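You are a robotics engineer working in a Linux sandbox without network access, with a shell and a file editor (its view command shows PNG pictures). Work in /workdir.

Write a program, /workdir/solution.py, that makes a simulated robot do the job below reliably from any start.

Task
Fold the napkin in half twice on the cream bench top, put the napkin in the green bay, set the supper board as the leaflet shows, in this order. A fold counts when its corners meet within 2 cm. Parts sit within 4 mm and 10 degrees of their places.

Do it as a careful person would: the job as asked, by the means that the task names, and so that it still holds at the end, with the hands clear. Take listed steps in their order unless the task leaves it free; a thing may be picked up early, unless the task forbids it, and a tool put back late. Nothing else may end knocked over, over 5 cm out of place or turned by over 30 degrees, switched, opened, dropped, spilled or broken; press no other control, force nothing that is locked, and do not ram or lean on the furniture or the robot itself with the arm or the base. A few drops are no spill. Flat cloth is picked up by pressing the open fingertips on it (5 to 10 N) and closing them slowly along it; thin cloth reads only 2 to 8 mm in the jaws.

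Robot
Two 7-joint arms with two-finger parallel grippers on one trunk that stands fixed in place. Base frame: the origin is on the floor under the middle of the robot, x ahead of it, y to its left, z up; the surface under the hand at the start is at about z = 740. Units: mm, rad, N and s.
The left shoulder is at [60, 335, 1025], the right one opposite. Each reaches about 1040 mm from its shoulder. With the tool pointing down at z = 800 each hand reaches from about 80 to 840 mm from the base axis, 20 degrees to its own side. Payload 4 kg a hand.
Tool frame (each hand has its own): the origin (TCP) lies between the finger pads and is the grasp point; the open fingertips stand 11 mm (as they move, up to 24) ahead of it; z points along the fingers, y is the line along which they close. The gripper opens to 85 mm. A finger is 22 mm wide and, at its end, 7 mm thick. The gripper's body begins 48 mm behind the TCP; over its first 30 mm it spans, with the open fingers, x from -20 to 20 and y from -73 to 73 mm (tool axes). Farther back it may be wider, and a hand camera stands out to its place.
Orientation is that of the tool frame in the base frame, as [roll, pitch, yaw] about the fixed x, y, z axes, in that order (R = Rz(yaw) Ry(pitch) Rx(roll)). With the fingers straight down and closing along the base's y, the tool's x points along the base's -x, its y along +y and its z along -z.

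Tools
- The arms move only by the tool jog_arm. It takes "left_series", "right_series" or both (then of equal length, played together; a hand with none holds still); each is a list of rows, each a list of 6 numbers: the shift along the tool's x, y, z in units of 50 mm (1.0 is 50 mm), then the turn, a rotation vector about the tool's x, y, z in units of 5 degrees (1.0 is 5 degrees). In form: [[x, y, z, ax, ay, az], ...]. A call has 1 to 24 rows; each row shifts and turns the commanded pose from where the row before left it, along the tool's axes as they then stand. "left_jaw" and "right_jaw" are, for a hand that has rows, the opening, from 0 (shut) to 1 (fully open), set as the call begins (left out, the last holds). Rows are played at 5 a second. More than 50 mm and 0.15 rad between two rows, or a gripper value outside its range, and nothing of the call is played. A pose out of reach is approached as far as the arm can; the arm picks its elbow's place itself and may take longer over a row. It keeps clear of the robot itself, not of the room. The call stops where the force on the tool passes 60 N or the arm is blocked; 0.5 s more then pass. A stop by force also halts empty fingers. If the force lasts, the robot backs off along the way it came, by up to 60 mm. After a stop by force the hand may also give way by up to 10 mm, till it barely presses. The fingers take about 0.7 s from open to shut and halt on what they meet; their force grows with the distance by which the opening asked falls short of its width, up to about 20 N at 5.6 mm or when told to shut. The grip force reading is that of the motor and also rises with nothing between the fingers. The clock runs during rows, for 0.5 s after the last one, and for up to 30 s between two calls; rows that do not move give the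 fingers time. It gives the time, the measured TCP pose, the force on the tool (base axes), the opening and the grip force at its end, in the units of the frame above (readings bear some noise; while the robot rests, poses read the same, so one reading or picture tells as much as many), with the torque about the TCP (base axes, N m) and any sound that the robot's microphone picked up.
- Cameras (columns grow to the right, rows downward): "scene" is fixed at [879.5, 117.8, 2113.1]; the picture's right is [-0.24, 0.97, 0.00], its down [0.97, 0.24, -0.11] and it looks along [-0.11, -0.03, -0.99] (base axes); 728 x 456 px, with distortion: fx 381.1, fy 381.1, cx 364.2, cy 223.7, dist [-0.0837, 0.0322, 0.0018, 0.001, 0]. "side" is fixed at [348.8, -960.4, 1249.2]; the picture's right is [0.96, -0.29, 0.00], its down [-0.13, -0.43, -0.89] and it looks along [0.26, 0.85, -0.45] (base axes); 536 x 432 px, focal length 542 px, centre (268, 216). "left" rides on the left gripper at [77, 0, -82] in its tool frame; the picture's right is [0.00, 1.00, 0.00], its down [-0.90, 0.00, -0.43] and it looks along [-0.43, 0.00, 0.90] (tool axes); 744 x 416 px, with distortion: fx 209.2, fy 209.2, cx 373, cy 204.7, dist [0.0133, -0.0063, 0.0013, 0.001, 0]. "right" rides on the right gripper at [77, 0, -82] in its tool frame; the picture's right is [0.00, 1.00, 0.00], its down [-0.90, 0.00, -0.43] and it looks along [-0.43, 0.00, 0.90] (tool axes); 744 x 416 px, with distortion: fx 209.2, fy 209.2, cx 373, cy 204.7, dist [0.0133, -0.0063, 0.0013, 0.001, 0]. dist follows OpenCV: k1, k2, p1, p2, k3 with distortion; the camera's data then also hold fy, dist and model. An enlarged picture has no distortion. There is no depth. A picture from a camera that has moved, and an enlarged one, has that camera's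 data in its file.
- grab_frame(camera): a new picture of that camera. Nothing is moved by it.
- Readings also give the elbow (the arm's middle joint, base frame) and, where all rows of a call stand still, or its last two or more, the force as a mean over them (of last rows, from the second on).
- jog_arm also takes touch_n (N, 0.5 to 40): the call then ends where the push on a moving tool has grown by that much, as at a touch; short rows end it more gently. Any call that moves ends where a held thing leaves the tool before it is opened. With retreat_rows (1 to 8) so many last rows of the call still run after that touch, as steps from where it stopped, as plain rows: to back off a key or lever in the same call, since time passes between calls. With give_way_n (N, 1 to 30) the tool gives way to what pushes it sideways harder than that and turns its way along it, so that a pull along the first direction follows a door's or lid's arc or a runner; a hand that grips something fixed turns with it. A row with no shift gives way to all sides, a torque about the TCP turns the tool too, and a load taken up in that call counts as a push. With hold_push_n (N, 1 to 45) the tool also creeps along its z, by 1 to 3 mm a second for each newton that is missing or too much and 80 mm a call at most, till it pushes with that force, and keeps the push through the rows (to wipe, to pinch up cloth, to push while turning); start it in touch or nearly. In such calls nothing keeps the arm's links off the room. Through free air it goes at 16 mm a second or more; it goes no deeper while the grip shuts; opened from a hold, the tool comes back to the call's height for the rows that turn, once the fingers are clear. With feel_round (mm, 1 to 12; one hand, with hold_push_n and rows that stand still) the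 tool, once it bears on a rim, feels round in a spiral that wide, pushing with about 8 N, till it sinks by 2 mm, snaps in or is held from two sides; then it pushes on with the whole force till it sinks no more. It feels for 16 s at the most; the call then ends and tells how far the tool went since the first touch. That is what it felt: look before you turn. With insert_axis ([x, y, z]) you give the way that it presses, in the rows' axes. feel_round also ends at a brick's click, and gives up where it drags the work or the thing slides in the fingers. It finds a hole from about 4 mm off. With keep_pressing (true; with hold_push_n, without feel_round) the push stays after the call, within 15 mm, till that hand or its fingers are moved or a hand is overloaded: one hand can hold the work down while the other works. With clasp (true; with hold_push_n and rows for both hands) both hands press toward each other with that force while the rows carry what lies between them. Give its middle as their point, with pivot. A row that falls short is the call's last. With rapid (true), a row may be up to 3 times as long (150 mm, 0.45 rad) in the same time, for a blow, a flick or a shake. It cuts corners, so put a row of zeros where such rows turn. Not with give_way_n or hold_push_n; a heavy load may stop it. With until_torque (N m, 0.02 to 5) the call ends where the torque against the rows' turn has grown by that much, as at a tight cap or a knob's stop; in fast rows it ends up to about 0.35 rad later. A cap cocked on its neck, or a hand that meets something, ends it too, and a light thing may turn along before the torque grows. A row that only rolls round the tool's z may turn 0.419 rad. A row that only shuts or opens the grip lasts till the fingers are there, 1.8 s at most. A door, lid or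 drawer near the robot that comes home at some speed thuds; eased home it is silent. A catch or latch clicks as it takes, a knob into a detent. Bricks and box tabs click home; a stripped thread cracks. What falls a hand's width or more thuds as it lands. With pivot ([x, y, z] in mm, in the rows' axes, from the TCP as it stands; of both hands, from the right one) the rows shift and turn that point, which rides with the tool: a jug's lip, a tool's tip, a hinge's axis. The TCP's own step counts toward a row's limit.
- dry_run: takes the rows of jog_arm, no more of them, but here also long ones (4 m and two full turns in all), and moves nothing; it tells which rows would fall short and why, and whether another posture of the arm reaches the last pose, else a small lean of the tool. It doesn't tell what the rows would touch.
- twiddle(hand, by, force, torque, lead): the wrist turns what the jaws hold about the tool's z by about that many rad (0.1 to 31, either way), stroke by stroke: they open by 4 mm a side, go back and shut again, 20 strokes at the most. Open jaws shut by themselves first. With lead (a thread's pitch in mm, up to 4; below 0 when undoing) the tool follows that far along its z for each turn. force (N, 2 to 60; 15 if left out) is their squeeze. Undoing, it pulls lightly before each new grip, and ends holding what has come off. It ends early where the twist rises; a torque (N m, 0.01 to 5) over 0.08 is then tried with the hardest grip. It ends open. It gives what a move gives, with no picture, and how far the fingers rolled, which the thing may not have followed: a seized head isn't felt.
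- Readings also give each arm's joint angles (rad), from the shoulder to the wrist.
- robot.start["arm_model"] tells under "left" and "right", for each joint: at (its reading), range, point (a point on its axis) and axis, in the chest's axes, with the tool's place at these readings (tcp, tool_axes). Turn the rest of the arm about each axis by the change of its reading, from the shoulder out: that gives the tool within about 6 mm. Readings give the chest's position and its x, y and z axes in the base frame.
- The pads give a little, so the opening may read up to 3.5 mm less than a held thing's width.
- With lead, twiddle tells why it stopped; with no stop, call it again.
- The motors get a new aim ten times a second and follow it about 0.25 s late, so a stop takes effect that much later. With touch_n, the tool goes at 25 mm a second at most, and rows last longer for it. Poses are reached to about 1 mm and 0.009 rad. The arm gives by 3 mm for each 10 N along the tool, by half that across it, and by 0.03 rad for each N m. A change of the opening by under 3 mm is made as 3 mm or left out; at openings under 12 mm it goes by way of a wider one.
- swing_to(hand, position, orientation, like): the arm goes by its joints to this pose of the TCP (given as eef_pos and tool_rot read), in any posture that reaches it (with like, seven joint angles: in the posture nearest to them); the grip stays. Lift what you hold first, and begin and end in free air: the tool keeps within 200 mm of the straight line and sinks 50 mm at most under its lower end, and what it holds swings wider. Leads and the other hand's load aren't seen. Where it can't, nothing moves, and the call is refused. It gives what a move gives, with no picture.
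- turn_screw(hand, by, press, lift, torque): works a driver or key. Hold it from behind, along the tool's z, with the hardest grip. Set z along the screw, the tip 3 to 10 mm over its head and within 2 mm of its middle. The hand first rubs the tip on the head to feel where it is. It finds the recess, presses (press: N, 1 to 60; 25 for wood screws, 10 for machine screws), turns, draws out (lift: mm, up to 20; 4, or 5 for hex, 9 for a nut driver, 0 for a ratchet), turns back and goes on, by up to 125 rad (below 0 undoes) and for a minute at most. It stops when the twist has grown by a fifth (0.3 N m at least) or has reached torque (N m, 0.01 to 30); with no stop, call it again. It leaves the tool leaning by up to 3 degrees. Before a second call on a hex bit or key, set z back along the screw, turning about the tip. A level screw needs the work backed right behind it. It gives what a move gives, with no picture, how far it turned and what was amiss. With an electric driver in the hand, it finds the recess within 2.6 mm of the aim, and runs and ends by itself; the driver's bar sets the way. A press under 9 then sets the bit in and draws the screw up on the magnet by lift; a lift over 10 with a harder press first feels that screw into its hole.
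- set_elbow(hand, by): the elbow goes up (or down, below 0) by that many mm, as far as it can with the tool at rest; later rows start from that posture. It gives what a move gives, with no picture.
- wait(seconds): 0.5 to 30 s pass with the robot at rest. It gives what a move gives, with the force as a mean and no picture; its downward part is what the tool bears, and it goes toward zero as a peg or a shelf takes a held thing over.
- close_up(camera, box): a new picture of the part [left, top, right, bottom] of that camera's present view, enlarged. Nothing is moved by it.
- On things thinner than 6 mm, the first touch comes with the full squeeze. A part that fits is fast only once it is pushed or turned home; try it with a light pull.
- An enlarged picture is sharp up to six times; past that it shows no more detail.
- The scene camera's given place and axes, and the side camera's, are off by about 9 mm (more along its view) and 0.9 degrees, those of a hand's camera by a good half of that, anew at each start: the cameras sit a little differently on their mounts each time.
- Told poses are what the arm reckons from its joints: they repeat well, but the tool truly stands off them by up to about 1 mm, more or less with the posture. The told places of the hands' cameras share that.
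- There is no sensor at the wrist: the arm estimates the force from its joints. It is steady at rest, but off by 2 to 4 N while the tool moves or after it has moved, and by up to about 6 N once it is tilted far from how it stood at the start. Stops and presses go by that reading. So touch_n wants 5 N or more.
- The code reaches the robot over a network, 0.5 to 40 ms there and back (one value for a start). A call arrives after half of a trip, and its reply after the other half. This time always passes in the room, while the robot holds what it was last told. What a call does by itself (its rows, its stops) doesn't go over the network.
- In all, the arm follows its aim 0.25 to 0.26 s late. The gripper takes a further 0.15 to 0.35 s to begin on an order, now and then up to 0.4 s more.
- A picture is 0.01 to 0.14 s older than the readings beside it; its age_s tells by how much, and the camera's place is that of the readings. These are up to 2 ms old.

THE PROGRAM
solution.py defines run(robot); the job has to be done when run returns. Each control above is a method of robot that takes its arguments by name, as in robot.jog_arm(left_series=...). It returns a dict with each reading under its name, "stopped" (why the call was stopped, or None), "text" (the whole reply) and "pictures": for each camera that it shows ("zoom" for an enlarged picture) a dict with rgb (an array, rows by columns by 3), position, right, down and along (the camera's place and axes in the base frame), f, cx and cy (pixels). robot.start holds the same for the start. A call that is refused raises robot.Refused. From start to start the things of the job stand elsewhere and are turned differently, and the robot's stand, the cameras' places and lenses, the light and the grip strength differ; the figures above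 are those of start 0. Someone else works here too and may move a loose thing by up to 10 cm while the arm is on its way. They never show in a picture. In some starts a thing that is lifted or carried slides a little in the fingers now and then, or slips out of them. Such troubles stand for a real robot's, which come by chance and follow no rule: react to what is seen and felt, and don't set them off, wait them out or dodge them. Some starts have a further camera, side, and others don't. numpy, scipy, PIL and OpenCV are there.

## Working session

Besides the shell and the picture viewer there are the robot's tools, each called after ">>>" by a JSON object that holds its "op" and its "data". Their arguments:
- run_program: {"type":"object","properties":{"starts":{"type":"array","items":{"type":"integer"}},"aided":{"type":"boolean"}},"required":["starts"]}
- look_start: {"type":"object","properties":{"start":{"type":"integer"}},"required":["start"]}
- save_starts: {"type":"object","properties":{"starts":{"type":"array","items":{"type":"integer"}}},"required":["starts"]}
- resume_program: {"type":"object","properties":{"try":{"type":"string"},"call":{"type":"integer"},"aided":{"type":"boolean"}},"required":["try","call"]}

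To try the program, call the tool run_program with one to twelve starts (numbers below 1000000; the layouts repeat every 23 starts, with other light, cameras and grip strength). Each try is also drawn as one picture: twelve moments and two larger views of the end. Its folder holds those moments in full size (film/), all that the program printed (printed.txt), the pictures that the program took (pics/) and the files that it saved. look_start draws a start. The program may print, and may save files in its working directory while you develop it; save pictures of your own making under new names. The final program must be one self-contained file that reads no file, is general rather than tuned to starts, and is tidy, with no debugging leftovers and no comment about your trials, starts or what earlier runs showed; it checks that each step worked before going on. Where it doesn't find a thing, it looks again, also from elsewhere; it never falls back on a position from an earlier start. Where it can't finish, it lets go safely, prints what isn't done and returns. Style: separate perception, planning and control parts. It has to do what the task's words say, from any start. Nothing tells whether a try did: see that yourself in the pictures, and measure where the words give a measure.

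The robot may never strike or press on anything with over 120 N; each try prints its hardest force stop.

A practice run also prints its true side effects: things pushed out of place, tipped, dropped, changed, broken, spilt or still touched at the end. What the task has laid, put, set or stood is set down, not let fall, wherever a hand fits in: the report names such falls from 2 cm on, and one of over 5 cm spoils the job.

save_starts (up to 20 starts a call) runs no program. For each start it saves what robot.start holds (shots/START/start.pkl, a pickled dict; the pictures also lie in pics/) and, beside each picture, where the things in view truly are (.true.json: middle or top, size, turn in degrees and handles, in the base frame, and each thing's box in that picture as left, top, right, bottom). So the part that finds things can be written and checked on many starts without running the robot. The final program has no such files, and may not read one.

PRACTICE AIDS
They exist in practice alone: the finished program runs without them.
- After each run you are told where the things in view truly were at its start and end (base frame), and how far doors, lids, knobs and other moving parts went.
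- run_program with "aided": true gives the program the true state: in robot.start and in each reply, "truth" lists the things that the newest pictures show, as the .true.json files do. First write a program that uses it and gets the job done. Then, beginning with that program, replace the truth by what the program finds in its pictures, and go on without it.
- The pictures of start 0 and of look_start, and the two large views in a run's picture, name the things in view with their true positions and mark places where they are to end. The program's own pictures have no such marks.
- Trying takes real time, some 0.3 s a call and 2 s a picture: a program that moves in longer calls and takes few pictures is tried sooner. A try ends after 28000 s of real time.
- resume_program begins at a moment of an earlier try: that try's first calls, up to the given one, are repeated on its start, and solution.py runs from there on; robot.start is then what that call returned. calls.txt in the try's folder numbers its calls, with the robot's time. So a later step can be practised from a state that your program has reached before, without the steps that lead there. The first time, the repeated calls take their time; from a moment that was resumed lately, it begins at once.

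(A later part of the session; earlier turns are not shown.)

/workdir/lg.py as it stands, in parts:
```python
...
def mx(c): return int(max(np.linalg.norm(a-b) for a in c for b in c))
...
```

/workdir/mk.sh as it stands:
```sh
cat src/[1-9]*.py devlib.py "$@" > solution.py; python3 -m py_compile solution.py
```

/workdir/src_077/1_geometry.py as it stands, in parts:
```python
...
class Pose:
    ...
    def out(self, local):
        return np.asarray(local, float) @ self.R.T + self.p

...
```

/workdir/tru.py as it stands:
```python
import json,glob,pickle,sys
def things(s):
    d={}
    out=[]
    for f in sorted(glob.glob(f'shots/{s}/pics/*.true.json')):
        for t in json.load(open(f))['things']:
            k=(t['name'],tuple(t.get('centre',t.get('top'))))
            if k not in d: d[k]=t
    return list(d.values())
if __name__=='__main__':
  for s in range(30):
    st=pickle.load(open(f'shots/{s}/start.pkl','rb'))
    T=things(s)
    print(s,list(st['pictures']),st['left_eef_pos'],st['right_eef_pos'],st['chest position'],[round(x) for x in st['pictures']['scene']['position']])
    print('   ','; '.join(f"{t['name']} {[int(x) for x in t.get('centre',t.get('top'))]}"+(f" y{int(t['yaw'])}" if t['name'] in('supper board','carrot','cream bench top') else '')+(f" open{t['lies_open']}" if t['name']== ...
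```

```bash
cd /workdir; cat src/9_job_cloth.py; cat dev_cloth.py devlib.py
```

```text
ROUNDS = 30         # moves that spreading the napkin may take
ATTEMPTS = 8        # folds that may come out badly


class Folder:
    """Spreads the napkin, folds it twice and lays it in the bay."""

    def __init__(self, place):
        self.place, self.rig = place, place.rig
        self.middle = self.find()
        self.hands = sorted(HANDS, key=lambda hand: -norm(self.middle - self.rig.arms[hand].shoulder))
        self.arms = [self.rig.arms[hand] for hand in self.hands]
        self.pair = [self.rig.arms[hand] for hand in HANDS]
        self.hand, self.arm = self.hands[1], self.arms[1]
        self.room = self.last = self.cloth = self.leg = None

    def find(self):
        """Where the napkin lies, as the scene camera shows it, or else a hand's over either end of the bench."""
        rig, bench = self.rig, self.place.bench
        for end in (None, 330, -330, 0):
            if end is None:
                rig.rest(*HANDS)
                view = rig.look("scene")
            else:
                point = bench.out([-120, end, 0])
                hand = min(HANDS, key=lambda each: norm(point - rig.arms[each].shoulder))
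                rig.rest(other(hand))
                view = rig.view_past_fingers(hand, point, 620)
            try:
                return Cloth(view, bench, 620).middle
            except Failure:
                continue
        raise Failure("the napkin was not found")

    def look(self, height=2.0, distances=(620, 620, 680), hand=None):
        """The whole napkin, seen from above."""
        hand = hand or self.hand
        self.rig.rest(other(hand))
        for distance in distances:
            view = self.rig.view_past_fingers(hand, self.middle, distance)
            cloth = Cloth(view, Pose.level(self.middle, self.place.bench.yaw, height), 380)
            self.middle = (cloth.outline.min(0) + cloth.outline.max(0)) / 2
            DBG(SNAPC(view, cloth, self.place.bench))
            self.cloth = cloth
            if cloth.whole:
                break
        return cloth

    def draw(self, pulls):
        """Pinches the napkin with each hand that has a pull, draws it along and lets go."""
        rig, ways = self.rig, {}
        DBG("  draw", {h: self.place.bench.into(p.points[np.linspace(0, len(p.points) - 1, 4).astype(int)])[:, :2].round().astype(int).tolist() for h, p in pulls.items()})
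        for hand, pull in pulls.items():
            rig.hover(hand, pull.poses(rig.arms[hand])[0], 42)
        for hand, pull in pulls.items():
            for inward, opening in ((0, 42), (12, 54), (-6, 48)):
                pinch, poses = pull.poses(rig.arms[hand], inward)
                if rig.pinch({hand: pinch}, opening, 8):
                    ways[hand] = poses
                    break
        if len(ways) == len(pulls):
            rig.follow(ways, step=22, turn=0.12)
            DBG("   drawn", [(rig.pose(h).p - ways[h][-1].p, rig.width(h)) for h in ways])
            end = np.mean([pull.points[-1] for pull in pulls.values()], 0)
            self.middle = end - 160 * unit(sum(toward(pull.headings[-1]) for pull in pulls.values()))
        rig.unpinch(list(pulls), 38)

    def slide(self, start, goal):
        """Presses on a spot of the napkin and slides it to a goal."""
        side = self.arm.outward(goal)
        self.rig.stroke(self.hand, shove_poses(self.arm, Pose.level(start, side), Pose.level(goal, side), 10), 10, 6)

    def hang(self, edge):
        """Lifts the napkin by the two corners of an edge and lays it out flat."""
        pulls = dict(zip(HANDS, plan_hang(self.pair, self.arms, self.room, edge)))
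        self.draw({hand: pulls[hand] for hand in self.hands})

    def open_out(self, cloth, edges):
        """Hangs the napkin by one of these edges, or else pulls on it so that this may be done."""
        strains = [strain(self.pair, [tip.spot for tip in edge]) + 9 * (min(self.room.inside(tip.spot, OVERHANG + 40) for tip in edge) < 10)
                   for edge in edges]
        DBG("  strains", np.round(strains, 2).tolist())
        if min(strains, default=np.inf) < 1.1:
            doubts = [sum(not tip.true for tip in edge) for edge in edges]
            self.hang(edges[np.argmin(np.where(np.less(strains, 1.1), np.add(strains, doubts), np.inf))])
            return
        self.last = plan_fetch(self.arm, self.pair, self.room, cloth, edges) or plan_opening(self.arm, self.room, cloth, self.last)
        if self.last:
            self.draw({self.hand: self.last})

    def spread(self):
        """Lays the napkin out flat where both hands can fold it. Returns the last look and the frame of the fold.

        Once it lies about flat, its corners are slid out to a square. A corner may stay tucked
        under: it falls open when the napkin is lifted for the fold.
        """
        tried = []
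        for _ in range(ROUNDS):
            cloth = self.look()
            corners = cloth.corners()
            frame = fit_square(corners)
            goals = square_corners(frame)
            spokes = (goals - frame.p) / (DIAGONAL / 2)
            lacks = np.linalg.norm(goals - [above(tip.p) for tip in corners], axis=1)
            line, effort = fold_frame(self.arms, frame)
            DBG("  corners", "".join("T" if tip.true else "-" for tip in corners), np.round([np.degrees(tip.angle) for tip in corners]), lacks.round(), round(effort, 2), cloth.chord(line).round(), cloth.chord(line.turned(np.pi / 2)).round())
            about_flat = cloth.share > 0.66 and np.sort(lacks)[2] < 70 and lacks.max() < 110
            if about_flat and effort > 1.6:
                berth = min((plan_berth(self.arms, self.room, each) for each in quarter_turns(frame)),
                            key=lambda each: fold_frame(self.arms, each)[1] + norm(each.p - frame.p) / 700)
                DBG("  berth", self.place.bench.into(berth.p)[:2], self.place.bench.into(frame.p)[:2], round(np.degrees(wrap(berth.yaw - frame.yaw, np.pi / 2))))
                self.slide(*plan_slide(corners, frame, berth))
                continue
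            if about_flat:
                tries = np.array([sum(each @ spoke > 0.7 for each in tried) for spoke in spokes])
                wanted = (lacks > np.choose(tries, (14, 24, 34, np.inf), mode="clip")) & (lacks < [90 if tip.true else 70 for tip in corners])
                needs = lacks * wanted * (self.room.inside(goals - 30 * spokes, OVERHANG + 40) > 8)
                if needs.any():
                    index = needs.argmax()
                    DBG("  slide", index)
                    self.slide(corners[index].p - 24 * toward(corners[index].outward), goals[index] - 18 * spokes[index])
                    tried.append(spokes[index])
                    continue
                if np.sort(lacks)[2] < 45 and cloth.share > 0.82 and cloth.chord(line).min() > 138:
                    return cloth, line
            self.open_out(cloth, free_edges(corners, about_flat))
            tried = []
        raise Failure("the napkin could not be spread out")

    def shove(self, start, goal, hand=None, opening=80.0):
        """Slides the folded napkin as a whole. Returns whether that was needed."""
        hand = hand or self.hand
        if norm(flat(goal.p - start.p)) < 6 and abs(wrap(goal.yaw - start.yaw)) < 0.08:
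            return False
        self.rig.stroke(hand, shove_poses(self.rig.arms[hand], start, goal, opening), opening, 4)
        self.middle = goal.p
        return True

    def locate(self, yaw, height=5.0, hand=None):
        """Looks at the folded napkin. Returns the frame of its outline whose x axis is nearest to a direction."""
        frame = self.look(height, (420, 540) if height < 6 else (340, 480), hand).box()[0]
        return Pose.level(frame.p, yaw + wrap(frame.yaw - yaw, np.pi / 2), height)

    def bring(self, frame, goal):
        """Slides the folded napkin till it lies about in a frame. Returns its frame then."""
        for _ in range(3):
            if norm(flat(goal.p - frame.p)) < 25 and abs(wrap(goal.yaw - frame.yaw)) < 0.2:
                break
            self.shove(frame, goal, opening=70)
            frame = self.locate(goal.yaw, frame.p[2] - TOP)
        return frame

    def take_line(self, cloth, frame):
        """Pinches both ends of the white line along a frame's x axis.

        Returns each hand's pleat, with x along the line, and the pose that it pinches in.
        """
        marks = []
        for sign, reach in zip((-1, 1), cloth.chord(frame)):
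            cross = cloth.onto_line(frame.along(sign * (reach - 36)).turned(np.pi / 2)).turned(-np.pi / 2)
            marks.append(cloth.onto_line(cross.along(sign * (RIDGE - 3 * CELL))).p)
        yaw = bearing(marks[1] - marks[0])
        leans = fold_leans(self.arms, above(np.mean(marks, 0)), np.array(yaw))
        pinches = [fingertips(above(mark), tool_axes(yaw, float(lean))) for mark, lean in zip(marks, leans)]
        DBG("  spots", frame.into(marks)[:, :2].round().tolist(), np.degrees(leans), LOCAL(Pose.level(np.mean(marks, 0), yaw)))
        self.rig.pleat(dict(zip(self.hands, pinches)), FIRST_GATHER)
        return [Pose.level(mark, yaw) for mark in marks], pinches

    def fold_once(self):
        """Makes the first fold. Returns the strip's frame, with x from its closed edge to its open one, or None.

        Both hands pinch up the fold's line, draw it taut and lay the hanging cloth down.
        """
        rig = self.rig
        cloth, frame = self.spread()
        DBG("SPREAD", Spy.me.n)
        side = np.sign(frame.into(self.arm.shoulder)[1])
        pleats, pinches = self.take_line(cloth, frame)
        line = pleats[0].blend(pleats[1], 0.5)
        slack = np.clip(2 * RIDGE + 2 - norm(pleats[1].p - pleats[0].p), 0, 24)
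        spots = [pleat.along(sign * slack / 2).p for pleat, sign in zip(pleats, (-1, 1))]
        for stage, moves in enumerate(laying_ways(side * line.R[:, 1])):
            if stage < 2 and not rig.holds(*HANDS):
                rig.unpinch(self.hands, FIRST_GATHER + 6, 5)
                return None
            rig.follow({hand: [held_pose(arm, pinch.into(pleat.p), spot + move.p, move.R @ pinch.R, 4) for move in moves]
                        for hand, arm, pleat, spot, pinch in zip(self.hands, self.arms, pleats, spots, pinches)},
                       step=(12, 22, 16)[stage], turn=0.08)
            rig.pause(HANDS, 2)
            DBG("  at", [rig.width(h) for h in self.hands], stage and SIDEV(rig, above(frame.p + moves[-1].p, 70 if stage < 2 else 20), 240), LOCAL(line))
        rig.slip_off(HANDS)
        self.middle = frame.p
        strip = self.locate(line.yaw - side * np.pi / 2)
        DBG("FOLD1", Spy.me.n, LOCAL(line))
        return strip

    def strip_flaw(self, frame):
        """By how much the strip, as last seen, is out of true."""
        flaws = [self.cloth.gap(frame, leg, 1) for leg in (-1, 1)] + [self.cloth.askew(*STRIP)]
        DBG("  flaw1", np.round(flaws), LOCAL(frame))
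        return max(flaws)

    def open_strip(self, frame):
        """Undoes the first fold, by the corners of the strip's top layer."""
        if self.cloth.askew(*STRIP) < 60:
            DBG("UNDO1", Spy.me.n)
            frame = self.bring(frame, plan_unfolding(self.pair, self.room, frame))
            self.hang([self.cloth.top_corner(frame, leg) for leg in (-1, 1)])

    def smooth_strip(self, frame):
        """Presses on both ends of the strip and draws them apart till it lies flat. Returns its frame."""
        for stroke in range(4):
            frame = self.locate(frame.yaw)
            outward = self.arms[0].outward(frame.p)
            line = Pose.level(frame.out([25, 0, 0]), outward + wrap(frame.yaw + np.pi / 2 - outward, np.pi))
            reaches = self.cloth.chord(line)
            DBG("  smooth", reaches, LOCAL(frame))
            if stroke == 3 or not 150 < reaches.sum() < STRIP[1] - 6:
                return frame
            leans = fold_leans(self.arms, line.p, np.array(line.yaw))
            hold = self.rig.press({hand: fingertips(line.out([x, 0, 4]), tool_axes(line.yaw, float(lean)), 64)
                                   for hand, x, lean in zip(self.hands, (28 - reaches[0], reaches[1] - 28), leans)}, 64, 5)
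            shift = (SIDE + 16 - reaches.sum()) / 2 * line.R[:, 0]
            self.rig.follow({hand: [self.rig.pose(hand).moved(sign * shift)] for hand, sign in zip(self.hands, (-1, 1))},
                            step=6, **hold)
            self.rig.follow({hand: [self.rig.pose(hand).raised(70)] for hand in HANDS})

    def take_strip(self, frame):
        """Pinches the strip across its middle and lifts it a little.

        Returns the pleat's frame, the pinch, and how far the legs then reach: those of the upper and
        the lower layer, to the right and the left. The lower shows only where it is the longer.
        """
        rig, hand, cloth = self.rig, self.hand, self.cloth
        marks = [cloth.onto_line(frame.along(x)).p for x in (-45, 55)]
        X, SECOND_GATHER = VARIANT()
        line = Pose.level(marks[0] + (X + 45) / 100 * (marks[1] - marks[0]), bearing(marks[1] - marks[0]), 3)
        pinch = pinch_across(self.arm, line, SECOND_GATHER)
        DBG("  strip", X, SECOND_GATHER, frame.into(line.p)[:2], round(np.degrees(wrap(line.yaw - frame.yaw))), LOCAL(line))
        if rig.pleat({hand: pinch}, SECOND_GATHER):
            rig.move(hand, pinch.raised(62), step=12)
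            rig.pause([hand], 2)
        if not rig.holds(hand):
            return line, pinch, np.full((2, 2), np.nan)
        view = rig.look(hand)
        cloth = Cloth(view, line, 200)
        DBG(SNAPG(view, cloth, line))
        hems = [line.along(57 - X).turned(side * np.pi / 2) for side in (-1, 1)]
        reaches, ledges = np.array([(cloth.chord(hem)[1], cloth.ledge(hem)) for hem in hems]).T
        upper = reaches - np.maximum(ledges, 0)
        lower = np.where(ledges > 3, reaches, np.minimum(upper + 6 - ledges[::-1], reaches))
        DBG("  lifted", rig.width(hand), upper.round(), lower.round(), NOTCH(cloth, line), LOCAL(line))
        return line, pinch, np.array([upper, lower])

    def fold_again(self, frame, allowed):
        """Makes the second fold. Returns the square's frame, or None if the strip is left as it is.

        The square's x axis is the strip's. `self.leg` tells whether its other hem lies to the left or the right.
        """
        rig, hand = self.rig, self.hand
        for more in range(5):
            if pinch_across(self.arm, frame.along(30), SECOND_GATHER) is None or not self.can_smooth(frame):
                frame = self.bring(frame, plan_strip(self.arms, self.room, frame))
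            line, pinch, legs = self.take_strip(frame)
            bottom = min((0, 1), key=lambda half: stagger(legs, half))
            if stagger(legs, bottom) < allowed + more:
                break
            rig.move(hand, pinch.raised(20), step=12)
            rig.unpinch([hand], SECOND_GATHER + 6, 7)
            frame = self.smooth_strip(frame)
            if self.strip_flaw(frame) > allowed + 4:
                return frame, False
        else:
            return frame, False
        poses, yaw = ironing_way(self.arm, self.room, pinch, above(line.p), bottom)
        rig.move(hand, pinch.raised(SIDE / 2), step=25)
        rig.move(hand, *rig.way(hand, poses[0]), step=25, turn=0.12)
        rig.move(hand, poses[1], step=20, turn=0.1)
        rig.pause([hand], 2)
        DBG("  hang", bottom, rig.width(hand), round(norm(rig.pose(hand).p - poses[1].p)), SIDEV(rig, poses[1].p - 50 * UP, 220))
        rig.move(hand, *poses[2:], step=16)
        rig.slip_off([hand])
        self.middle, self.leg = above(poses[-1].p - SIDE / 5 * self.place.bench.R[:, 0]), 1 - 2 * bottom
        frame = self.locate(yaw, 8)
        DBG("FOLD2", Spy.me.n, LOCAL(frame))
        return frame, True

    def can_smooth(self, frame):
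        yaws = frame.yaw + np.array([0.5, -0.5]) * np.pi
        return fold_costs(self.arms, np.tile(above(frame.p), (2, 1)), yaws).min() < 1.8

    def square_flaw(self, frame):
        """By how much the twice folded napkin, as last seen, is out of true."""
        flaws = self.cloth.gap(frame, self.leg, 2), self.cloth.askew(*SQUARE)
        DBG("  flaw2", np.round(flaws), LOCAL(frame))
        return max(flaws)

    def open_square(self, frame):
        """Undoes the second fold. Returns the strip's frame."""
        rig, hand, leg = self.rig, self.hand, self.leg
        DBG("UNDO2", Spy.me.n)
        strip = plan_strip(self.arms, self.room, frame, leg)
        for opening in (34, 28, 40):
            frame = self.bring(frame, strip.along(0, leg * SIDE / 4))
            hem = frame.turned(leg * np.pi / 2)
            pinch, poses = turning_way(self.arm, frame, leg, self.cloth.chord(hem)[1] - np.nan_to_num(self.cloth.ledge(hem)))
            if rig.pinch({hand: pinch}, opening, 5):
                rig.move(hand, *poses[:3], step=18)
                DBG("  page", rig.width(hand), SIDEV(rig, above(frame.p, 60), 200), LOCAL(frame))
                rig.move(hand, *poses[3:], step=18)
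                DBG("  page", rig.width(hand), SIDEV(rig, above(strip.p, 20), 240), LOCAL(frame))
            rig.slip_off([hand])
            self.middle = strip.p
            frame = self.locate(frame.yaw, 8)
            if self.cloth.askew(*SQUARE) > 35:
                break
        return self.smooth_strip(frame)

    def fold(self):
        """Folds the napkin twice, and opens again what comes out badly. Returns the square's frame."""
        strip = None
        for attempt in range(ATTEMPTS):
            allowed = 11 + 0.6 * attempt
            strip = strip or self.fold_once()
            if strip is None:
                continue
            frame, folded = self.fold_again(strip, allowed) if self.strip_flaw(strip) < allowed else (strip, False)
            if not folded:
                strip = self.open_strip(frame)
            elif self.square_flaw(frame) < allowed + 3 and not FORCE():
                return frame
            else:
                strip = self.open_square(frame)
        raise Failure("the napkin's corners could not be made to meet")

    def apex(self, frame):
        """A square's frame, turned so that x points to its closed corner."""
        return frame.turned(np.pi + self.leg * np.pi / 4)

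    def square(self, apex, height=8.0, hand=None):
        """The folded napkin's frame, with x toward the corner that is nearest to a direction."""
        return self.locate(apex + np.pi / 4, height, hand).turned(-np.pi / 4)

    def deliver(self, frame):
        rig, frame = self.rig, self.apex(frame)
        plan = plan_delivery(rig.arms, self.place.board, frame.p)
        DBG("  delivery", plan.hand, self.place.bench.into(plan.start.p), self.place.bench.into(plan.route[-1].p), round(np.degrees(wrap(plan.start.yaw - self.place.bench.yaw))))
        if self.shove(frame, plan.start, opening=60):
            frame = self.square(plan.start.yaw)
        hand = plan.hand
        rig.rest(other(hand))
        pinch, poses = plan.poses(rig.arms[hand], frame)
        rig.pleat({hand: pinch.raised(6)}, 78, 22)
        DBG("  ", PEEK(rig, hand, self.place.bench))
        rig.move(hand, *poses, step=14)
        DBG("  ", rig.width(hand), PEEK(rig, hand, self.place.bench))
        rig.touch(hand, rig.pose(hand).raised(-20), 20)
        rig.pause([hand], 4, 72, hold_push_n=4, insert_axis=rig.downward(hand))
        rig.move(hand, rig.pose(hand).raised(70), step=14)
        self.middle = self.place.board.out(BAY_MIDDLE)
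        frame = self.square(plan.route[-1].yaw, DECK + 8, hand)
        goal = Pose.level(self.place.board.out(BAY_MIDDLE), frame.yaw - wrap(frame.yaw - self.place.board.yaw - np.pi / 4, np.pi / 2))
        DBG("  in bay", goal.into(frame.p)[:2], round(np.degrees(wrap(frame.yaw - goal.yaw))))
        if norm(goal.into(frame.p)[:2]) < 30 and self.shove(frame, goal, hand, 60):
            frame = self.square(goal.yaw, DECK + 8, hand)
        DBG("  flaw3", round(self.cloth.gap(frame.turned(np.pi - self.leg * np.pi / 4), self.leg, 2)))


def run(robot):
    rig = Rig(Spy(robot))
    try:
        place = Workplace(rig)
        DBG('CAL[%r] = %r' % ((round(float(rig.lenses['left'].f), 1), round(float(rig.lenses['scene'].f), 1)), {c: (rig.mounts[c].round(4).tolist(), rig.tints[c].round(3).tolist()) for c in rig.mounts}))
        setter = Setter(place); setter.survey([step.kind for step in LEAFLET])
        folder = Folder(place)
        setter.clear_way(folder.middle)
        folder.room = Room(setter.world())
        folder.deliver(folder.fold()); DBG('DONE', Spy.me.n)
    except Failure as e:
        print(e); DBG(e)
import pickle
LOG = open('log.txt', 'w')
def DBG(*a): print(*a, file=LOG, flush=True)
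class Spy:
    def __init__(s, robot):
        s.r = robot; s.start = dict(robot.start); s.Refused = robot.Refused; s.n = 0; Spy.me = s; s.truth = {}
        s.take(s.start)
        if 'scene' not in s.start['pictures'] or s.start.get('time', 0) > 0:
            s.start['pictures'] = {c: s.grab_frame(camera=c)['pictures'][c] for c in ('scene', 'left', 'right', 'side')}
    def take(s, out):
        s.time = out.get('time', getattr(s, 'time', 0))
        if out.get('truth'):
            s.last = out['truth']
            for t in out['truth']: s.truth[t['name']] = t
    def __getattr__(s, name):
        def call(**k):
            out = getattr(s.r, name)(**k); s.n += 1; s.take(out)
            if out.get('stopped') and 'as much as was asked' not in out['stopped']: DBG('   STOP', s.n, out['stopped'][11:95])
            return out
        return call
def TRUE(kind, pose, tool):
    mid = pose.out([0, 0, kind.height / 2 if kind is not CARROT else 9.3]) if kind is not CANDLE else pose.out([0, 0, 26])
    c = [np.array(t['centre'], float) for t in getattr(Spy.me, 'last', []) if t['name'] == kind.name]
    return ('true', tool.R.T @ (min(c, key=lambda p: norm(p - mid)) - mid)) if c else ''
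def true_bench():
    t = Spy.me.truth['cream bench top']; return Pose.level(t['top'], np.radians(t['yaw'] + 90))
def true_corners(): return np.array(Spy.me.truth['napkin']['own_corners'], float)
SNAP = [0]
def snap(view, centre, yaw, tag='', half=260):
    pts = grid(Pose.level(centre, yaw), half, half, 1.0)[::-1, ::-1]
    im = np.nan_to_num(np.dstack([view.sample(view.rgb[..., k], pts) for k in (2, 1, 0)])).astype(np.uint8).copy()
    if 'napkin' in Spy.me.truth:
        for i, c in enumerate(Pose.level(centre, yaw).into(true_corners())):
            cv2.putText(im, str(i), (int(half - c[1]) + 4 * i - 6, int(half - c[0]) - 4), 0, .45, (255, 0, 0), 1); cv2.circle(im, (int(half - c[1]), int(half - c[0])), 2, (0, 255, 0), -1)
    cv2.putText(im, tag, (4, 18), 0, .6, (0, 0, 0), 2); cv2.imwrite('o%02d.png' % SNAP[0], im); SNAP[0] += 1
np.set_printoptions(precision=1, suppress=True, legacy='1.25')
def SNAPC(view, c, bench, half=330):
    fr = Pose.level(bench.out([-70, 330, 0]), bench.yaw, 2) if bench.into(c.middle)[1] > 60 else Pose.level(c.middle, bench.yaw, 2)
    pts = grid(fr, half, half, 1.5)[::-1, ::-1]
    im = np.nan_to_num(np.dstack([view.sample(view.rgb[..., k], pts) for k in (2, 1, 0)])).astype(np.uint8).copy()
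    f = lambda P: tuple(int(x) for x in ((half - fr.into(P)[:2]) / 1.5)[::-1])
    tips = c.tips(); s = ''
    for t in tips:
        cv2.line(im, f(t.p), f(t.p + 20 * toward(t.outward)), (0, 255, 255), 2); cv2.putText(im, '%d' % (100 * t.lattice), f(t.p + 30 * toward(t.outward)), 0, .6, (0, 0, 0), 2)
    if 'napkin' in Spy.me.truth:
        C = true_corners()
        for i, q in enumerate(C): cv2.circle(im, f(q), 3, (0, 255, 0), -1); cv2.putText(im, str(i), f(q), 0, .6, (255, 0, 0), 2)
        s = ' '.join('%d,%d,%d' % tuple(q) for q in bench.into(C)) + ' ' + ' '.join(f'{i}{j}:{norm(C[i] - C[j]):.0f}' for i in range(4) for j in range(i) if norm(C[i] - C[j]) < 80)
    cv2.imwrite('o%02d.png' % SNAP[0], im); SNAP[0] += 1
    fr, hf = c.box()
    return 'o%02d t%d n%d %.2f %s box %.0f %.0f | %s' % (SNAP[0] - 1, Spy.me.time, Spy.me.n, c.share, '' if c.whole else 'CUT', *(2 * hf), s)
def GAPS(C): return ' '.join(f'{i}{j}:{norm(C[i] - C[j]):.0f}' for i in range(4) for j in range(i) if norm(C[i] - C[j]) < 80)
def PEEK(rig, hand, bench):
    if 'napkin' not in Spy.me.truth: return ''
    v = rig.look(hand); cv2.imwrite('s%02d.png' % NS[0], v.rgb[::2, ::2, ::-1].astype(np.uint8)); NS[0] += 1
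    C = true_corners(); return 's%02d z ' % (NS[0] - 1) + ' '.join('%d' % (q[2] - TOP) for q in C) + ' ' + GAPS(C)
NS = [0]
def SIDEV(rig, point, half=130, tag='', cam='side'):
    if cam not in rig.lenses: cam = 'scene'
    v = rig.look(cam, point + np.array([(sx * half, sy * half, sz * half * 0.6) for sx in (-1, 1) for sy in (-1, 1) for sz in (-1, 1)]) * 0.62)
    if 'napkin' not in Spy.me.truth: return ''
    im = v.rgb[..., ::-1].astype(np.uint8).copy(); C = true_corners()
    for i, q in enumerate(v.project(C)): cv2.putText(im, str(i), tuple(int(x) for x in q), 0, .5, (255, 0, 0), 2)
    cv2.putText(im, tag, (60, 18), 0, .6, (0, 0, 0), 2); cv2.imwrite('s%02d.png' % NS[0], im); NS[0] += 1
    return 's%02d %s z ' % (NS[0] - 1, tag) + ' '.join('%d' % (q[2] - TOP) for q in C) + ' ' + GAPS(C)
class FakePlace:
    def __init__(s, rig):
        s.rig = rig; rig.look('scene'); s.bench = true_bench()
        s.board = Pose.level(s.bench.out([-110, -170, 0]), s.bench.yaw - np.pi / 2)
def quick(robot):
    rig = Rig(Spy(robot)); key = round(float(rig.lenses['left'].f), 1), round(float(rig.lenses['scene'].f), 1)
    if key in CAL:
        place = FakePlace(rig)
        for c in rig.mounts: rig.mounts[c], rig.tints[c] = (np.array(x) for x in CAL[key][c])
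    else:
        place = Workplace(rig); DBG('CAL[%r] = %r' % (key, {c: (rig.mounts[c].round(4).tolist(), rig.tints[c].round(3).tolist()) for c in rig.mounts}))
    f = Folder.__new__(Folder); f.place, f.rig = place, rig; f.middle = above(true_corners().mean(0))
    if norm(true_corners() - true_corners().mean(0)) < 400: f.middle = above(Spy.me.truth['napkin']['centre'])
    f.hands = sorted(HANDS, key=lambda hand: -norm(f.middle - rig.arms[hand].shoulder))
    f.arms = [rig.arms[h] for h in f.hands]; f.hand, f.arm = f.hands[1], f.arms[1]; f.last = None; f.pair = [rig.arms[h] for h in HANDS]
    f.room = Room(Surroundings(place.bench, place.board, []))
    return rig, f
CAL = {}
CAL[(209.2, 381.1)] = {'scene': ([0.0, 0.0, 0.0, 0.0, 0.0, 0.0], [-0.046, -0.002]), 'left': ([3.3044, -3.0781, 1.4102, 1.0903, -0.341, 0.9611], [-0.028, 0.013]), 'right': ([3.2907, 4.0438, 1.1519, 1.1622, -1.0307, 0.5878], [-0.032, 0.01]), 'side': ([0.0, 0.0, 0.0, 0.0, 0.0, 0.0], [0.0, 0.0])}
def TIPV(rig, hand, tag='', half=50):
    v = rig.look(hand, rig.pose(hand).out(np.array([(x, y, 22) for x in (-10, 45) for y in (-half, half)])))
    im = v.rgb[..., ::-1].astype(np.uint8).copy(); C = true_corners()
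    cv2.putText(im, tag, (90, 30), 0, 1, (0, 0, 0), 2); cv2.imwrite('s%02d.png' % NS[0], im); NS[0] += 1
    return 's%02d %s z ' % (NS[0] - 1, tag) + ' '.join('%d' % (q[2] - TOP) for q in C) + ' ' + GAPS(C)
def LOCAL(frame): return str(frame.into(true_corners()).round().astype(int).tolist()).replace(' ', '') if 'napkin' in Spy.me.truth else ''
NG = [0]
def SNAPG(view, c, frame):
    pts = grid(frame, 170, 170, 1.0)[::-1, ::-1]
    im = np.nan_to_num(np.dstack([view.sample(view.rgb[..., k], pts) for k in (2, 1, 0)])).astype(np.uint8).copy()
    for q in frame.into(c.outline)[::4]: cv2.circle(im, (int(170 - q[1]), int(170 - q[0])), 0, (0, 255, 255), -1)
    if 'napkin' in Spy.me.truth:
        for i, q in enumerate(frame.into(true_corners())): cv2.circle(im, (int(170 - q[1]), int(170 - q[0])), 2, (0, 255, 0), -1)
    cv2.imwrite('g%02d.png' % NG[0], im); NG[0] += 1
    return 'g%02d n%d' % (NG[0] - 1, Spy.me.n)

NV = [0]
def VARIANT():
    NV[0] += 1; k = (NV[0] + int(abs(Spy.me.start['left_eef_pos'][0]) * 10)) % 4
    return ((20, 66), (32, 56), (32, 66), (20, 56))[k]
NF = [1]
def FORCE():
    NF[0] -= 1; return NF[0] >= 0
def NOTCH(cloth, line):
    q = line.into(cloth.outline); q = q[q[:, 0] > 10]
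    try: return round(np.median(q[(np.abs(q[:, 1]) > 40) & (np.abs(q[:, 1]) < 70), 0]) - q[np.abs(q[:, 1]) < 35, 0].min())
    except Exception: return -99
```

```bash
cd /workdir; cat src/7_control.py; cat lg.py
```

```text
# ======================================================================================
# Control
# ======================================================================================

STILL = [[0.0] * 6]
TOUCH = 5.0


class Rig:
    """The robot's arms and cameras."""

    def __init__(self, robot):
        self.robot = robot
        self.reading = start = robot.start
        self.arms = {hand: Arm(start["arm_model"][hand], np.array(start["chest position"])) for hand in HANDS}
        self.mounts = {camera: np.zeros(6) for camera in start["pictures"]}
        self.tints = {camera: np.zeros(2) for camera in start["pictures"]}
        self.lenses = {camera: View(picture, np.zeros(6), (0, 0)) for camera, picture in start["pictures"].items()}
        self.cameras = {hand: self.pose(hand).inverse() @ self.lenses[hand].told for hand in HANDS}

    def pose(self, hand):
        return Pose(np.array(self.reading[hand + "_eef_pos"], float),
                    Rotation.from_euler("xyz", self.reading[hand + "_tool_rot"]).as_matrix())

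    def width(self, hand):
        return self.reading[hand + "_width"]

    def holds(self, *hands):
        """Whether there is cloth between the shut fingers of all these hands."""
        return all(self.width(hand) > 0.6 for hand in hands)

    def look(self, camera, points=None):
        """An enlarged view that holds these points, or the whole view."""
        lens = self.lenses[camera]
        size = np.array(lens.rgb.shape[1::-1])
        low, high = np.zeros(2), size
        if points is not None:
            if camera in HANDS:
                lens.told = self.pose(camera) @ self.cameras[camera]
            lens.remount(self.mounts[camera])
            pixels = np.clip(lens.project(np.reshape(points, (-1, 3))), 0, size)
            half = size / 2 * np.clip(np.max(np.ptp(pixels, axis=0) / size), 1 / 6, 1)
            middle = np.clip((pixels.min(0) + pixels.max(0)) / 2, half, size - half)
            low, high = middle - half, middle + half
        return self.enlarge(camera, (*low, *high))

    def enlarge(self, camera, box):
        reply = self.robot.close_up(camera=camera, box=[int(round(value)) for value in box])
        return View(reply["pictures"]["zoom"], self.mounts[camera], self.tints[camera])

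    def play(self, rows, opening=None, **options):
        """Plays the rows of each hand. Returns why they were stopped, or None."""
        for first in range(0, len(next(iter(rows.values()))), 24):
            series = {hand + "_series": rows[hand][first:first + 24] for hand in rows}
            if opening is not None:
                series.update({hand + "_jaw": float(np.clip(opening / OPENING, 0, 1)) for hand in rows})
            self.reading = self.robot.jog_arm(**series, **options)
            if self.reading["stopped"]:
                break
        return self.reading["stopped"]

    def follow(self, ways, step=45.0, turn=0.145, opening=None, **options):
        """Takes the hands through their lists of poses, in step with each other."""
        now = {hand: self.pose(hand) for hand in ways}
        rows = {hand: [] for hand in ways}
        for goals in zip(*ways.values()):
            legs = {hand: (goal.p - now[hand].p, rotvec(now[hand].R.T @ goal.R)) for hand, goal in zip(ways, goals)}
            count = int(np.ceil(max(max(norm(shift) / step, norm(twist) / turn) for shift, twist in legs.values()) - 1e-4))
            for hand, (shift, twist) in legs.items():
                for index in range(count):
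                    axes = now[hand].R @ rot(twist * index / count)
                    rows[hand].append((np.r_[shift @ axes / 50, twist / np.radians(5)] / count).tolist())
            now = dict(zip(ways, goals))
        return self.play({hand: rows[hand] or STILL for hand in rows}, opening, **options)

    def move(self, hand, *poses, **options):
        return self.follow({hand: poses}, **options)

    def way(self, hand, goal, start=None):
        return self.arms[hand].way(start or self.pose(hand), goal, self.reading[hand + "_joint angles"][6])

    def travel(self, hand, goal, clear=140.0, **options):
        """Goes to a pose by way of at least this height over the bench."""
        start, arm = self.pose(hand), self.arms[hand]
        if norm(flat(goal.p - start.p)) < 25 and norm(rotvec(start.R.T @ goal.R)) < 0.2:
            return self.move(hand, goal, **options)
        ends = [pose.raised(max(0.0, TOP + clear - pose.p[2])) for pose in (start, goal)]
        stop = self.move(hand, ends[0], *self.way(hand, ends[1], ends[0]), goal, **options)
        if stop or (arm.reaches(goal) and norm(self.pose(hand).p - goal.p) > 15):
            self.move(hand, self.pose(hand).raised(30))
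            stop = self.move(hand, *self.way(hand, ends[1]), goal)
        return stop

    def settle(self, hand, goal, **options):
        """Goes to a pose nearby and corrects till the tool is there."""
        for _ in range(3):
            self.move(hand, goal, **options)
            if norm(self.pose(hand).p - goal.p) < 0.3:
                break

    def pause(self, hands, rows=1, opening=None, **options):
        return self.play({hand: STILL * rows for hand in hands}, opening, **options)

    def grip(self, hands, opening, **options):
        """Sends the fingers to an opening and waits till they have come to rest."""
        self.pause(hands, 4, opening, **options)
        for _ in range(8):
            before = [self.width(hand) for hand in hands]
            self.pause(hands, 2, **options)
            if np.allclose([self.width(hand) for hand in hands], before, atol=0.35):
                break

    def touch(self, hand, goal, slack, step=3.0):
        """Goes toward a pose till the tool meets something.

        The force reading can feign a touch, so one that comes more than `slack` early must repeat.
        """
        for _ in range(4):
            before = self.pose(hand).p
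            stopped = self.move(hand, goal, step=step, touch_n=TOUCH)
            here = self.pose(hand).p
            if not stopped or norm(here - goal.p) < slack or norm(here - before) < 0.8:
                break

    def downward(self, *hands):
        """Straight down, in the axes of these hands' tools as nearly as may be."""
        return unit(sum(-UP @ self.pose(hand).R for hand in hands)).tolist()

    def rest(self, *hands):
        for hand in hands:
            goal = self.arms[hand].rest_pose()
            if norm(self.pose(hand).p - goal.p) > 20:
                self.travel(hand, goal, clear=250)

    def view_from_above(self, hand, point, distance, half, turn=0.0, lean=0.44):
        """Takes the hand's camera over a point and returns a view of the square round it."""
        pose = self.arms[hand].vantage(self.cameras[hand], point, distance, turn, lean)
        self.travel(hand, pose)
        self.pause([hand])
        return self.look(hand, point + lathe(((half, 0),), 8))

    def view_past_fingers(self, hand, point, distance):
        """Takes the hand's camera over a point and returns the part of its view that the fingers leave free."""
        self.travel(hand, self.arms[hand].vantage(self.cameras[hand], point, distance, lean=0.15, aim=0.3))
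        self.pause([hand])
        lens = self.lenses[hand]
        bottom = lens.centre[1] + 0.16 * lens.f
        half = bottom / 2 * lens.rgb.shape[1] / lens.rgb.shape[0]
        return self.enlarge(hand, (lens.centre[0] - half, 0, lens.centre[0] + half, bottom))

    def hover(self, hand, pose, opening):
        """Brings a hand over a pose, in another posture of the arm if need be."""
        goal = pose.raised(60)
        self.travel(hand, goal, opening=opening)
        if norm(self.pose(hand).p - goal.p) > 8:
            DBG("  short", hand, self.pose(hand).p - goal.p)
            high = goal.raised(60)
            try:
                self.reading = self.robot.swing_to(hand=hand, position=high.p.tolist(),
                                                   orientation=Rotation.from_matrix(high.R).as_euler("xyz").tolist())
            except self.robot.Refused:
                pass
            self.move(hand, goal)
        if norm(self.pose(hand).p - goal.p) > 8:
            raise Failure("the napkin is out of reach")

    def press(self, poses, opening, push):
        """Brings each hand's fingertips down on cloth, to about its pose. Returns the options that keep up the push."""
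        for hand, pose in poses.items():
            self.hover(hand, pose, opening)
        self.follow({hand: [pose.raised(20)] for hand, pose in poses.items()}, step=20)
        bias = np.mean([self.reading[hand + "_ft_force"][2] for hand in poses])
        for hand, pose in poses.items():
            self.touch(hand, pose.raised(-10), 20)
        hold = dict(hold_push_n=float(np.clip(push + bias / 2, 2, 35)), insert_axis=self.downward(*poses))
        self.pause(poses, 2 + int(push / 5), **hold)
        DBG("   press", bias, [(self.pose(h).p - p.p, self.reading[h + "_ft_force"], round(np.degrees(np.arccos(min(1, -p.R[2, 2]))))) for h, p in poses.items()])
        return hold

    def stroke(self, hand, poses, opening, push):
        """Presses on cloth at the first pose, slides it along through the others and lifts off."""
        hold = self.press({hand: poses[0]}, opening, push)
        height = self.pose(hand).p[2] - poses[0].p[2]
        self.move(hand, *(pose.raised(height) for pose in poses[1:]), step=12, turn=0.1, **hold)
        self.move(hand, self.pose(hand).raised(70))

    def pinch(self, poses, opening, push):
        """Closes each hand's fingers along the cloth that they press on. Returns whether they all hold it."""
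        hold = self.press(poses, opening, push)
        self.pause(poses, 2, 0, **hold)
        for _ in range(4):
            before = [self.width(hand) for hand in poses]
            self.pause(poses, 2, **hold)
            if np.allclose([self.width(hand) for hand in poses], before, atol=0.35):
                break
        self.follow({hand: [self.pose(hand).raised(5 + 0.3 * push)] for hand in poses}, step=6)
        DBG("  pinch", [(h, self.width(h), self.reading[h + "_grasp_force"]) for h in poses])
        return self.holds(*poses)

    def pleat(self, poses, opening, snug=14.0, push=8.0):
        """Gathers an even pleat of all layers between each hand's fingers. Returns whether they all hold it.

        The fingers close by small steps, so that lower layers follow, and stop pressing before they
        shut, so that no layer is squeezed out.
        """
        hold = self.press(poses, opening, push)
        for width in np.linspace(opening, snug, 1 + int(np.ceil((opening - snug) / 14)))[1:]:
            self.pause(poses, 2, width, **hold)
        self.follow({hand: [self.pose(hand).raised(2.5 + 0.3 * push)] for hand in poses}, step=6)
        self.pause(poses, 3, 0)
        self.pause(poses, 2)
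        DBG("  pleat", [(h, self.width(h), self.reading[h + "_grasp_force"]) for h in poses])
        return self.holds(*poses)

    def unpinch(self, hands, opening, push=3.0):
        """Sets each hand's pleat down and smooths it out as the fingers open."""
        for hand in hands:
            if abs(self.pose(hand).R[2, 1]) < 0.08:
                self.touch(hand, self.pose(hand).raised(-35), 30)
                self.pause([hand], 3, opening, hold_push_n=push, insert_axis=self.downward(hand))
            else:
                self.move(hand, self.pose(hand).raised(-10))
                self.pause([hand], 3, 22)
        self.follow({hand: [self.pose(hand).raised(70)] for hand in hands}, step=20)

    def slip_off(self, hands):
        """Lets go of a fold that lies on the bench, and draws the fingers off it."""
        self.pause(hands, 4, 18)
        clear = {hand: self.pose(hand).along(0, 0, -45) for hand in hands}
        self.follow({hand: [pose, pose.raised(50)] for hand, pose in clear.items()}, step=14)


import sys,re,glob,json
import numpy as np
# lg.py run [starts] : compact history
def C(l):
    m=re.findall(r'\[\[-?\d+,-?\d+,-?\d+\].*\]\]',l); return np.array(json.loads(m[-1])) if m else None
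def mx(c): return int(max(np.linalg.norm(a-b) for a in c for b in c))
for d in sorted(glob.glob(f'runs/{sys.argv[1]}_start*'),key=lambda d:int(d.split('start')[1])):
    s=d.split('start')[1]
    if len(sys.argv)>2 and s not in sys.argv[2:]: continue
    out=[]; L=open(d+'/log.txt').read().split('\n'); stage=0
    for l in L:
        w=l.split()
        if not w: continue
        if w[0] in('SPREAD','FOLD1','FOLD2','DONE'): out.append(w[0][0]+w[0][-1]+'@'+w[1]); stage={'SPREAD':1,'FOLD1':2,'FOLD2':3,'DONE':4}[w[0]]
        elif re.match(r'o\d\d ',l):
            if stage==0: out.append(f'|{w[0][1:]}:{w[3][1:]}')
            elif '|' in l and l.split('|')[1].strip():
                c=np.array([[int(x) for x in t.split(',')] for t in l.split('|')[1].split()[:4]]); D=np.linalg.norm(c[:,None]-c,axis=2)
                if mx(c)<150: out.append(f'<{mx(c)}>')
                else:
                    p=min(((D[0,1],D[2,3]),(D[0,3],D[1,2])),key=sum); out.append('<%d/%d>'%p)
        elif w[0]=='corners': out.append(w[1]+str(max(int(float(x)) for x in l.split('[')[2].split(']')[0].split())))
        elif w[0]=='draw': out.append('HANG' if l.count('[[')==2 else 'pull')
        elif w[0]=='slide': out.append('sl')
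        elif w[0]=='smooth': out.append('sm')
        elif w[0]=='pleat': out.append('P'+'/'.join(re.findall(r"', (\d+\.\d)",l)))
        elif w[0]=='pinch' and w[2]=='0.0,': out.append('MISS')
        elif 'STOP' in l or 'short' in l or l.startswith('the '): out.append('!'+l.strip()[:30])
    print(s,' '.join(out))
```

```bash
cd /workdir; python3 - <<'E'
s=open('lg.py').read()
s=s.replace("        elif w[0]=='smooth'","""        elif w[0] in('UNDO1','UNDO2'): out.append(w[0]+'@'+w[1]); stage=1
        elif w[0] in('flaw1','flaw2'): out.append('f'+w[0][-1]+'['+','.join(str(int(float(x))) for x in l.split('[')[1].split(']')[0].split())+']')
        elif w[0]=='flaw3': out.append('f3='+w[1])
        elif w[0]=='berth': out.append('berth')
        elif w[0]=='page': out.append('page'+w[1])
        elif w[0]=='strip': out.append('V%s,%s'%(w[1],w[2]))
        elif w[0]=='lifted': out.append('L'+re.sub(r'[ .]+',' ',' '.join(re.findall(r'\\[[^\\[\\]]*\\]',l)[:2])).replace(' ]',']').replace('[ ','[')+'n'+l.split(']')[2].split()[0])
        elif w[0]=='hang': out.append('b'+w[1])
        elif w[0]=='smooth'""")
s=s.replace("elif re.match(r'o\\d\\d ',l):","elif re.match(r'o\\d+ ',l):")
s=s.replace("                if mx(c)<150:","                if mx(c)>380 and np.sort(D,axis=1)[:,1].min()>100: out.append(f'|{w[0][1:]}:{w[3][1:]}')\n                elif mx(c)<150:")
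open('lg.py','w').write(s)
E
sh mk.sh dev_cloth.py; for r in 050_start1 050_start20 050_start5; do echo == $r; timeout 300 python3 t25.py $r 0 2 2>&1 | tail -4 | cut -c1-200; done; python3 lg.py 077 | cut -c1-400
```

```text
== 050_start1
   2.1 
  in bay [ 201.8 -201.1] 45
  flaw3 1
mock done 22
== 050_start20
   2.1 
  in bay [ 201.8 -201.1] 45
  flaw3 1
mock done 20
== 050_start5
  File "/workdir/t25.py", line 61, in slide
    super().slide(a,b); fr=state['fr']; r=unit(flat(a-fr.p)); t=np.cross(UP,r); d=flat(b-a); state['fr']=Pose.level(fr.p+(d@r)*r+.25*(d@t)*t,fr.yaw+(d@t)/295)
                           ~~~~~^^^^^^
KeyError: 'fr'
0 |00:.33 ---T141 pull |01:.57 T-TT176 pull |02:.63 T-TT207 HANG |03:.87 -TTT28 SD@99 P4.4/2.1 <3/6> F1@128 V[20.,0.1] P2.8 L[91 113] [67,-89,6]n,[68,-91,3 b0 <30> F2@156 <30> P6.0 <29> <30> DE@195
2 |00:.31 ---T158 pull MISS |01:.63 T-TT191 HANG |02:.91 TTTT16 sl |03:.94 TTTT9 SD@133 P5.3/2.3 !STOP 148 row 5 (right hand): t <278/10> F1@162 V[20.,1.8] P5.7 <268/25> sm !short right [ -99.4 -190.8  11 !the napkin is out of reach
3 |00:.35 ---T151 pull |01:.57 T-TT204 HANG |02:.81 TTTT32 sl |03:.80 TTTT41 sl |04:.84 TT-T29 sl |05:.83 -TTT50 sl |06:.85 -TTT41 SD@120 !short right [ -6.6 -13.    4.1 P2.9/2.0 <12/13> F1@151 V[20.,11.5] P3.5 L[94 68] [66,-93,0]n,[69,-90,-2 b1 <9> F2@179 <12> P4.1 <14> <14> DE@220
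5 |00:.34 --T-145 pull MISS |01:.60 T-TT165 HANG |02:.83 TT-T51 sl |03:.88 TT-T28 sl |04:.88 TT-T30 SD@106 P1.6/2.0 |05:.84 P2.0/2.0 <9/8> F1@162 V[20.,1.9] P2.3 L[95 102] [60,-91,7]n,[62,-97,-2 b0 <11> F2@188 <11> P3.6 <13> <12> DE@227
7 |00:.36 -T-T158 pull |01:.64 T-TT192 HANG |02:.77 -TTT42 sl |03:.83 -TTT42 SD@91 P2.9/2.0 |04:.77 P3.3/2.0 |05:.71 P2.0/2.4 <104/55> F1@173 V[20.,-0.] P4.8 L[93 87] [86,-98,-2]n,[-3,-144,-2 b1 <102> F2@199 <101> P7.7 <68> <66> DE@241
9 |00:.32 ---T173 pull |01:.60 T-TT183 pull |02:.69 T-TT162 HANG |03:.83 TT-T27 sl |04:.94 TTTT8 SD@138 P2.9/1.4 <12/8> F1@168 V[20.,-1.6] P3.2 L[90 98] [69,-85,8]n,[75,-90,-2 b0 <25> F2@196 <24> P4.7 <21> <21> DE@235
10 |00:.35 ---T164 pull |01:.65 T-TT173 HANG |02:.89 TTT-23 sl |03:.95 TTTT11 SD@90 P1.5/2.4 <8/9> F1@120 V[20.,-0.6] P6.0 L[92 92] [67,-89,6]n,[69,-89,-2 b1 <11> F2@146 <12> P3.6 <18> <17> DE@185
13 |00:.36 ---T148 pull |01:.56 ---T141 pull |02:.87 -TT-45 pull |03:.70 TTT-126 pull |04:.74 TTT-87 sl |05:.77 TTT-91 sl |06:.78 TTT-91 HANG |07:.78 -T-T79 sl |08:.77 -T-T83 pull |09:.84 TT--77 pull |10:.84 T--T49 sl |11:.89 T--T54 HANG |12:.81 -TTT55 sl |13:.92 -TT-30 sl |14:.92 -TT-40 SD@250 P1.6/1.6 <3/2> F1@280 V[20.,0.1] P6.4 L[91 99] [63,97,-2]n,[66,-86,1 b0 <16> F2@308 <16> P4.5 <21> <17> 
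18 |00:.32 ---T159 pull MISS |01:.57 T-TT182 HANG |02:.87 -TT-29 sl |03:.95 TTTT12 SD@108 P2.0/2.0 <32/18> F1@137 V[20.,-6.3] P4.8 <31/24> sm !short right [ -8.3 -15.2   5.6 <32/25> sm V[20.3,-3.7] P6.0 L[90 114] [69,-87,2]n,[88,-62,3 b0 <37> F2@202 <37> P4.4 <61> <60> DE@243
22 |00:.31 ---T149 pull !STOP 46 row 19 (left hand): th |01:.48 |02:.50 T--T154 pull |03:.53 T--T132 pull |04:.57 T---127 pull |05:.50 TT--148 pull |06:.56 TT--132 pull |07:.52 TT--197 pull |08:.46 T-TT127 HANG |09:.68 -TTT98 sl |10:.69 -TTT92 sl |11:.72 -TTT100 pull MISS |12:.58 TT--188 HANG |13:.81 TT--50 sl |14:.89 -T-T41 sl |15:.89 -T-T43 pull |16:.88 TT-T45 sl |17:.89 TT-T42 HANG |18:.84 -T--
```

```bash
cd /workdir; sed -i 's/re.findall(r.\\\[\[^\\\[\\\]\]\*\\\].,l)\[:2\]/re.findall(r"\\[[^\\[\\]]*\\]",l)[:2]/' lg.py; timeout 300 python3 t25.py 050_start5 0 2 2>&1 | tail -14 | cut -c1-200;  timeout 300 python3 t25.py 050_start1 0 2 2>&1 | grep -v '^   ' | cut -c1-160 | head -60
```

```text
              ~~~~~~^^
  File "solution.py", line 2372, in fold
    strip = strip or self.fold_once()
                     ~~~~~~~~~~~~~~^^
  File "solution.py", line 2223, in fold_once
    cloth, frame = self.spread()
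                   ~~~~~~~~~~~^^
  File "solution.py", line 2160, in spread
    self.slide(*plan_slide(corners, frame, berth))
    ~~~~~~~~~~^^^^^^^^^^^^^^^^^^^^^^^^^^^^^^^^^^^^
  File "/workdir/t25.py", line 61, in slide
    super().slide(a,b); fr=state['fr']; r=unit(flat(a-fr.p)); t=np.cross(UP,r); d=flat(b-a); state['fr']=Pose.level(fr.p+(d@r)*r+.25*(d@t)*t,fr.yaw+(d@t)/295)
                           ~~~~~^^^^^^
KeyError: 'fr'
o00
  corners -T-T [180. 100. 135.  92.] [150. 119.  72.  82.] 5.1 [83. 80.] [ 70. 113.]
  strains []
  draw {'left': [[-231, 327], [-129, 447], [44, 480], [196, 391]]}
  pinch [('left', 2.1, 0.0)]
o01
  corners T-TT [ 85. 112.  64.  93.] [ 30. 195.  50.   5.] 5.25 [ 65. 142.] [ 36. 148.]
  strains [11.45, 9.08]
  draw {'left': [[-123, 333], [-197, 304], [-249, 244], [-268, 167]]}
  pinch [('left', 2.1, 0.0)]
o02
  corners TT-T [55. 87. 97. 84.] [ 44. 132. 104.  10.] 5.1 [137.  97.] [ 70. 135.]
  strains [5.12]
  draw {'left': [[-275, 304], [-289, 267], [-295, 228], [-285, 169]]}
  pinch [('left', 2.1, 0.0)]
  corners TTTT [90. 90. 90. 90.] [4. 4. 4. 4.] 5.1 [153. 153.] [153. 153.]
  berth [-156.  206.] [-169.7  300.6] 30
  corners TTTT [90. 90. 91. 90.] [4. 4. 4. 4.] 2.95 [153. 154.] [153. 153.]
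  berth [-174.  188.] [-204.1  243.7] 15
  corners TTTT [90. 90. 90. 90.] [4. 4. 3. 3.] 0.88 [153. 153.] [153. 153.]
SPREAD 49
  spots [[-124.0, -0.0], [124.0, 0.0]] [21.5  0. ] 
  pleat [('right', 2.1, 0.1), ('left', 2.1, 0.0)]
  at [2.1, 2.1] 0 
  at [2.1, 2.1]  
  at [2.1, 2.1]  
FOLD1 70 
  flaw1 [1. 1. 1.] 
UNDO1 70
SHOVE [-222.  189.] -67 [-174.  242.] 173
  lay [-172.5  244.5] -172 run 190 2.07
  draw {'right': [[-241, 120], [-184, 125], [-164, 127], [-290, 111]], 'left': [[-211, 377], [-180, 374], [-194, 360], [-321, 344]]}
  pinch [('right', 2.1, 0.1)]
  pinch [('left', 2.1, 0.0)]
  corners TTTT [91. 89. 88. 89.] [3. 4. 4. 4.] 3.0 [153. 153.] [153. 154.]
  berth [-156.  206.] [-173.5  244.1] 22
  corners TTTT [91. 91. 90. 90.] [3. 4. 4. 4.] 2.09 [154. 153.] [153. 153.]
  berth [-156.  206.] [-119.6  221.6] 15
  corners TTTT [90. 89. 91. 89.] [3. 4. 3. 4.] 0.87 [153. 153.] [153. 153.]
SPREAD 113
  spots [[-124.0, 0.0], [124.0, -0.0]] [34.4  0. ] 
  pleat [('right', 2.1, 0.1), ('left', 2.1, 0.0)]
  at [2.1, 2.1] 0 
  at [2.1, 2.1]  
  at [2.1, 2.1]  
FOLD1 134 
  flaw1 [1. 1. 1.] 
  strip 20 66 [20.  0.] 0 
  pleat [('left', 2.1, 0.0)]

  lifted 2.1 [63. 87.] [63. 87.] 0 
  smooth [153.3 153.4] 
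  flaw1 [1. 1. 1.] 
  strip 32 56 [32.  0.] 0 
  pleat [('left', 2.1, 0.0)]

  lifted 2.1 [75. 75.] [75. 75.] 0 
  hang 0 2.1 0 
FOLD2 171 
  flaw2 [1. 1.] 
```

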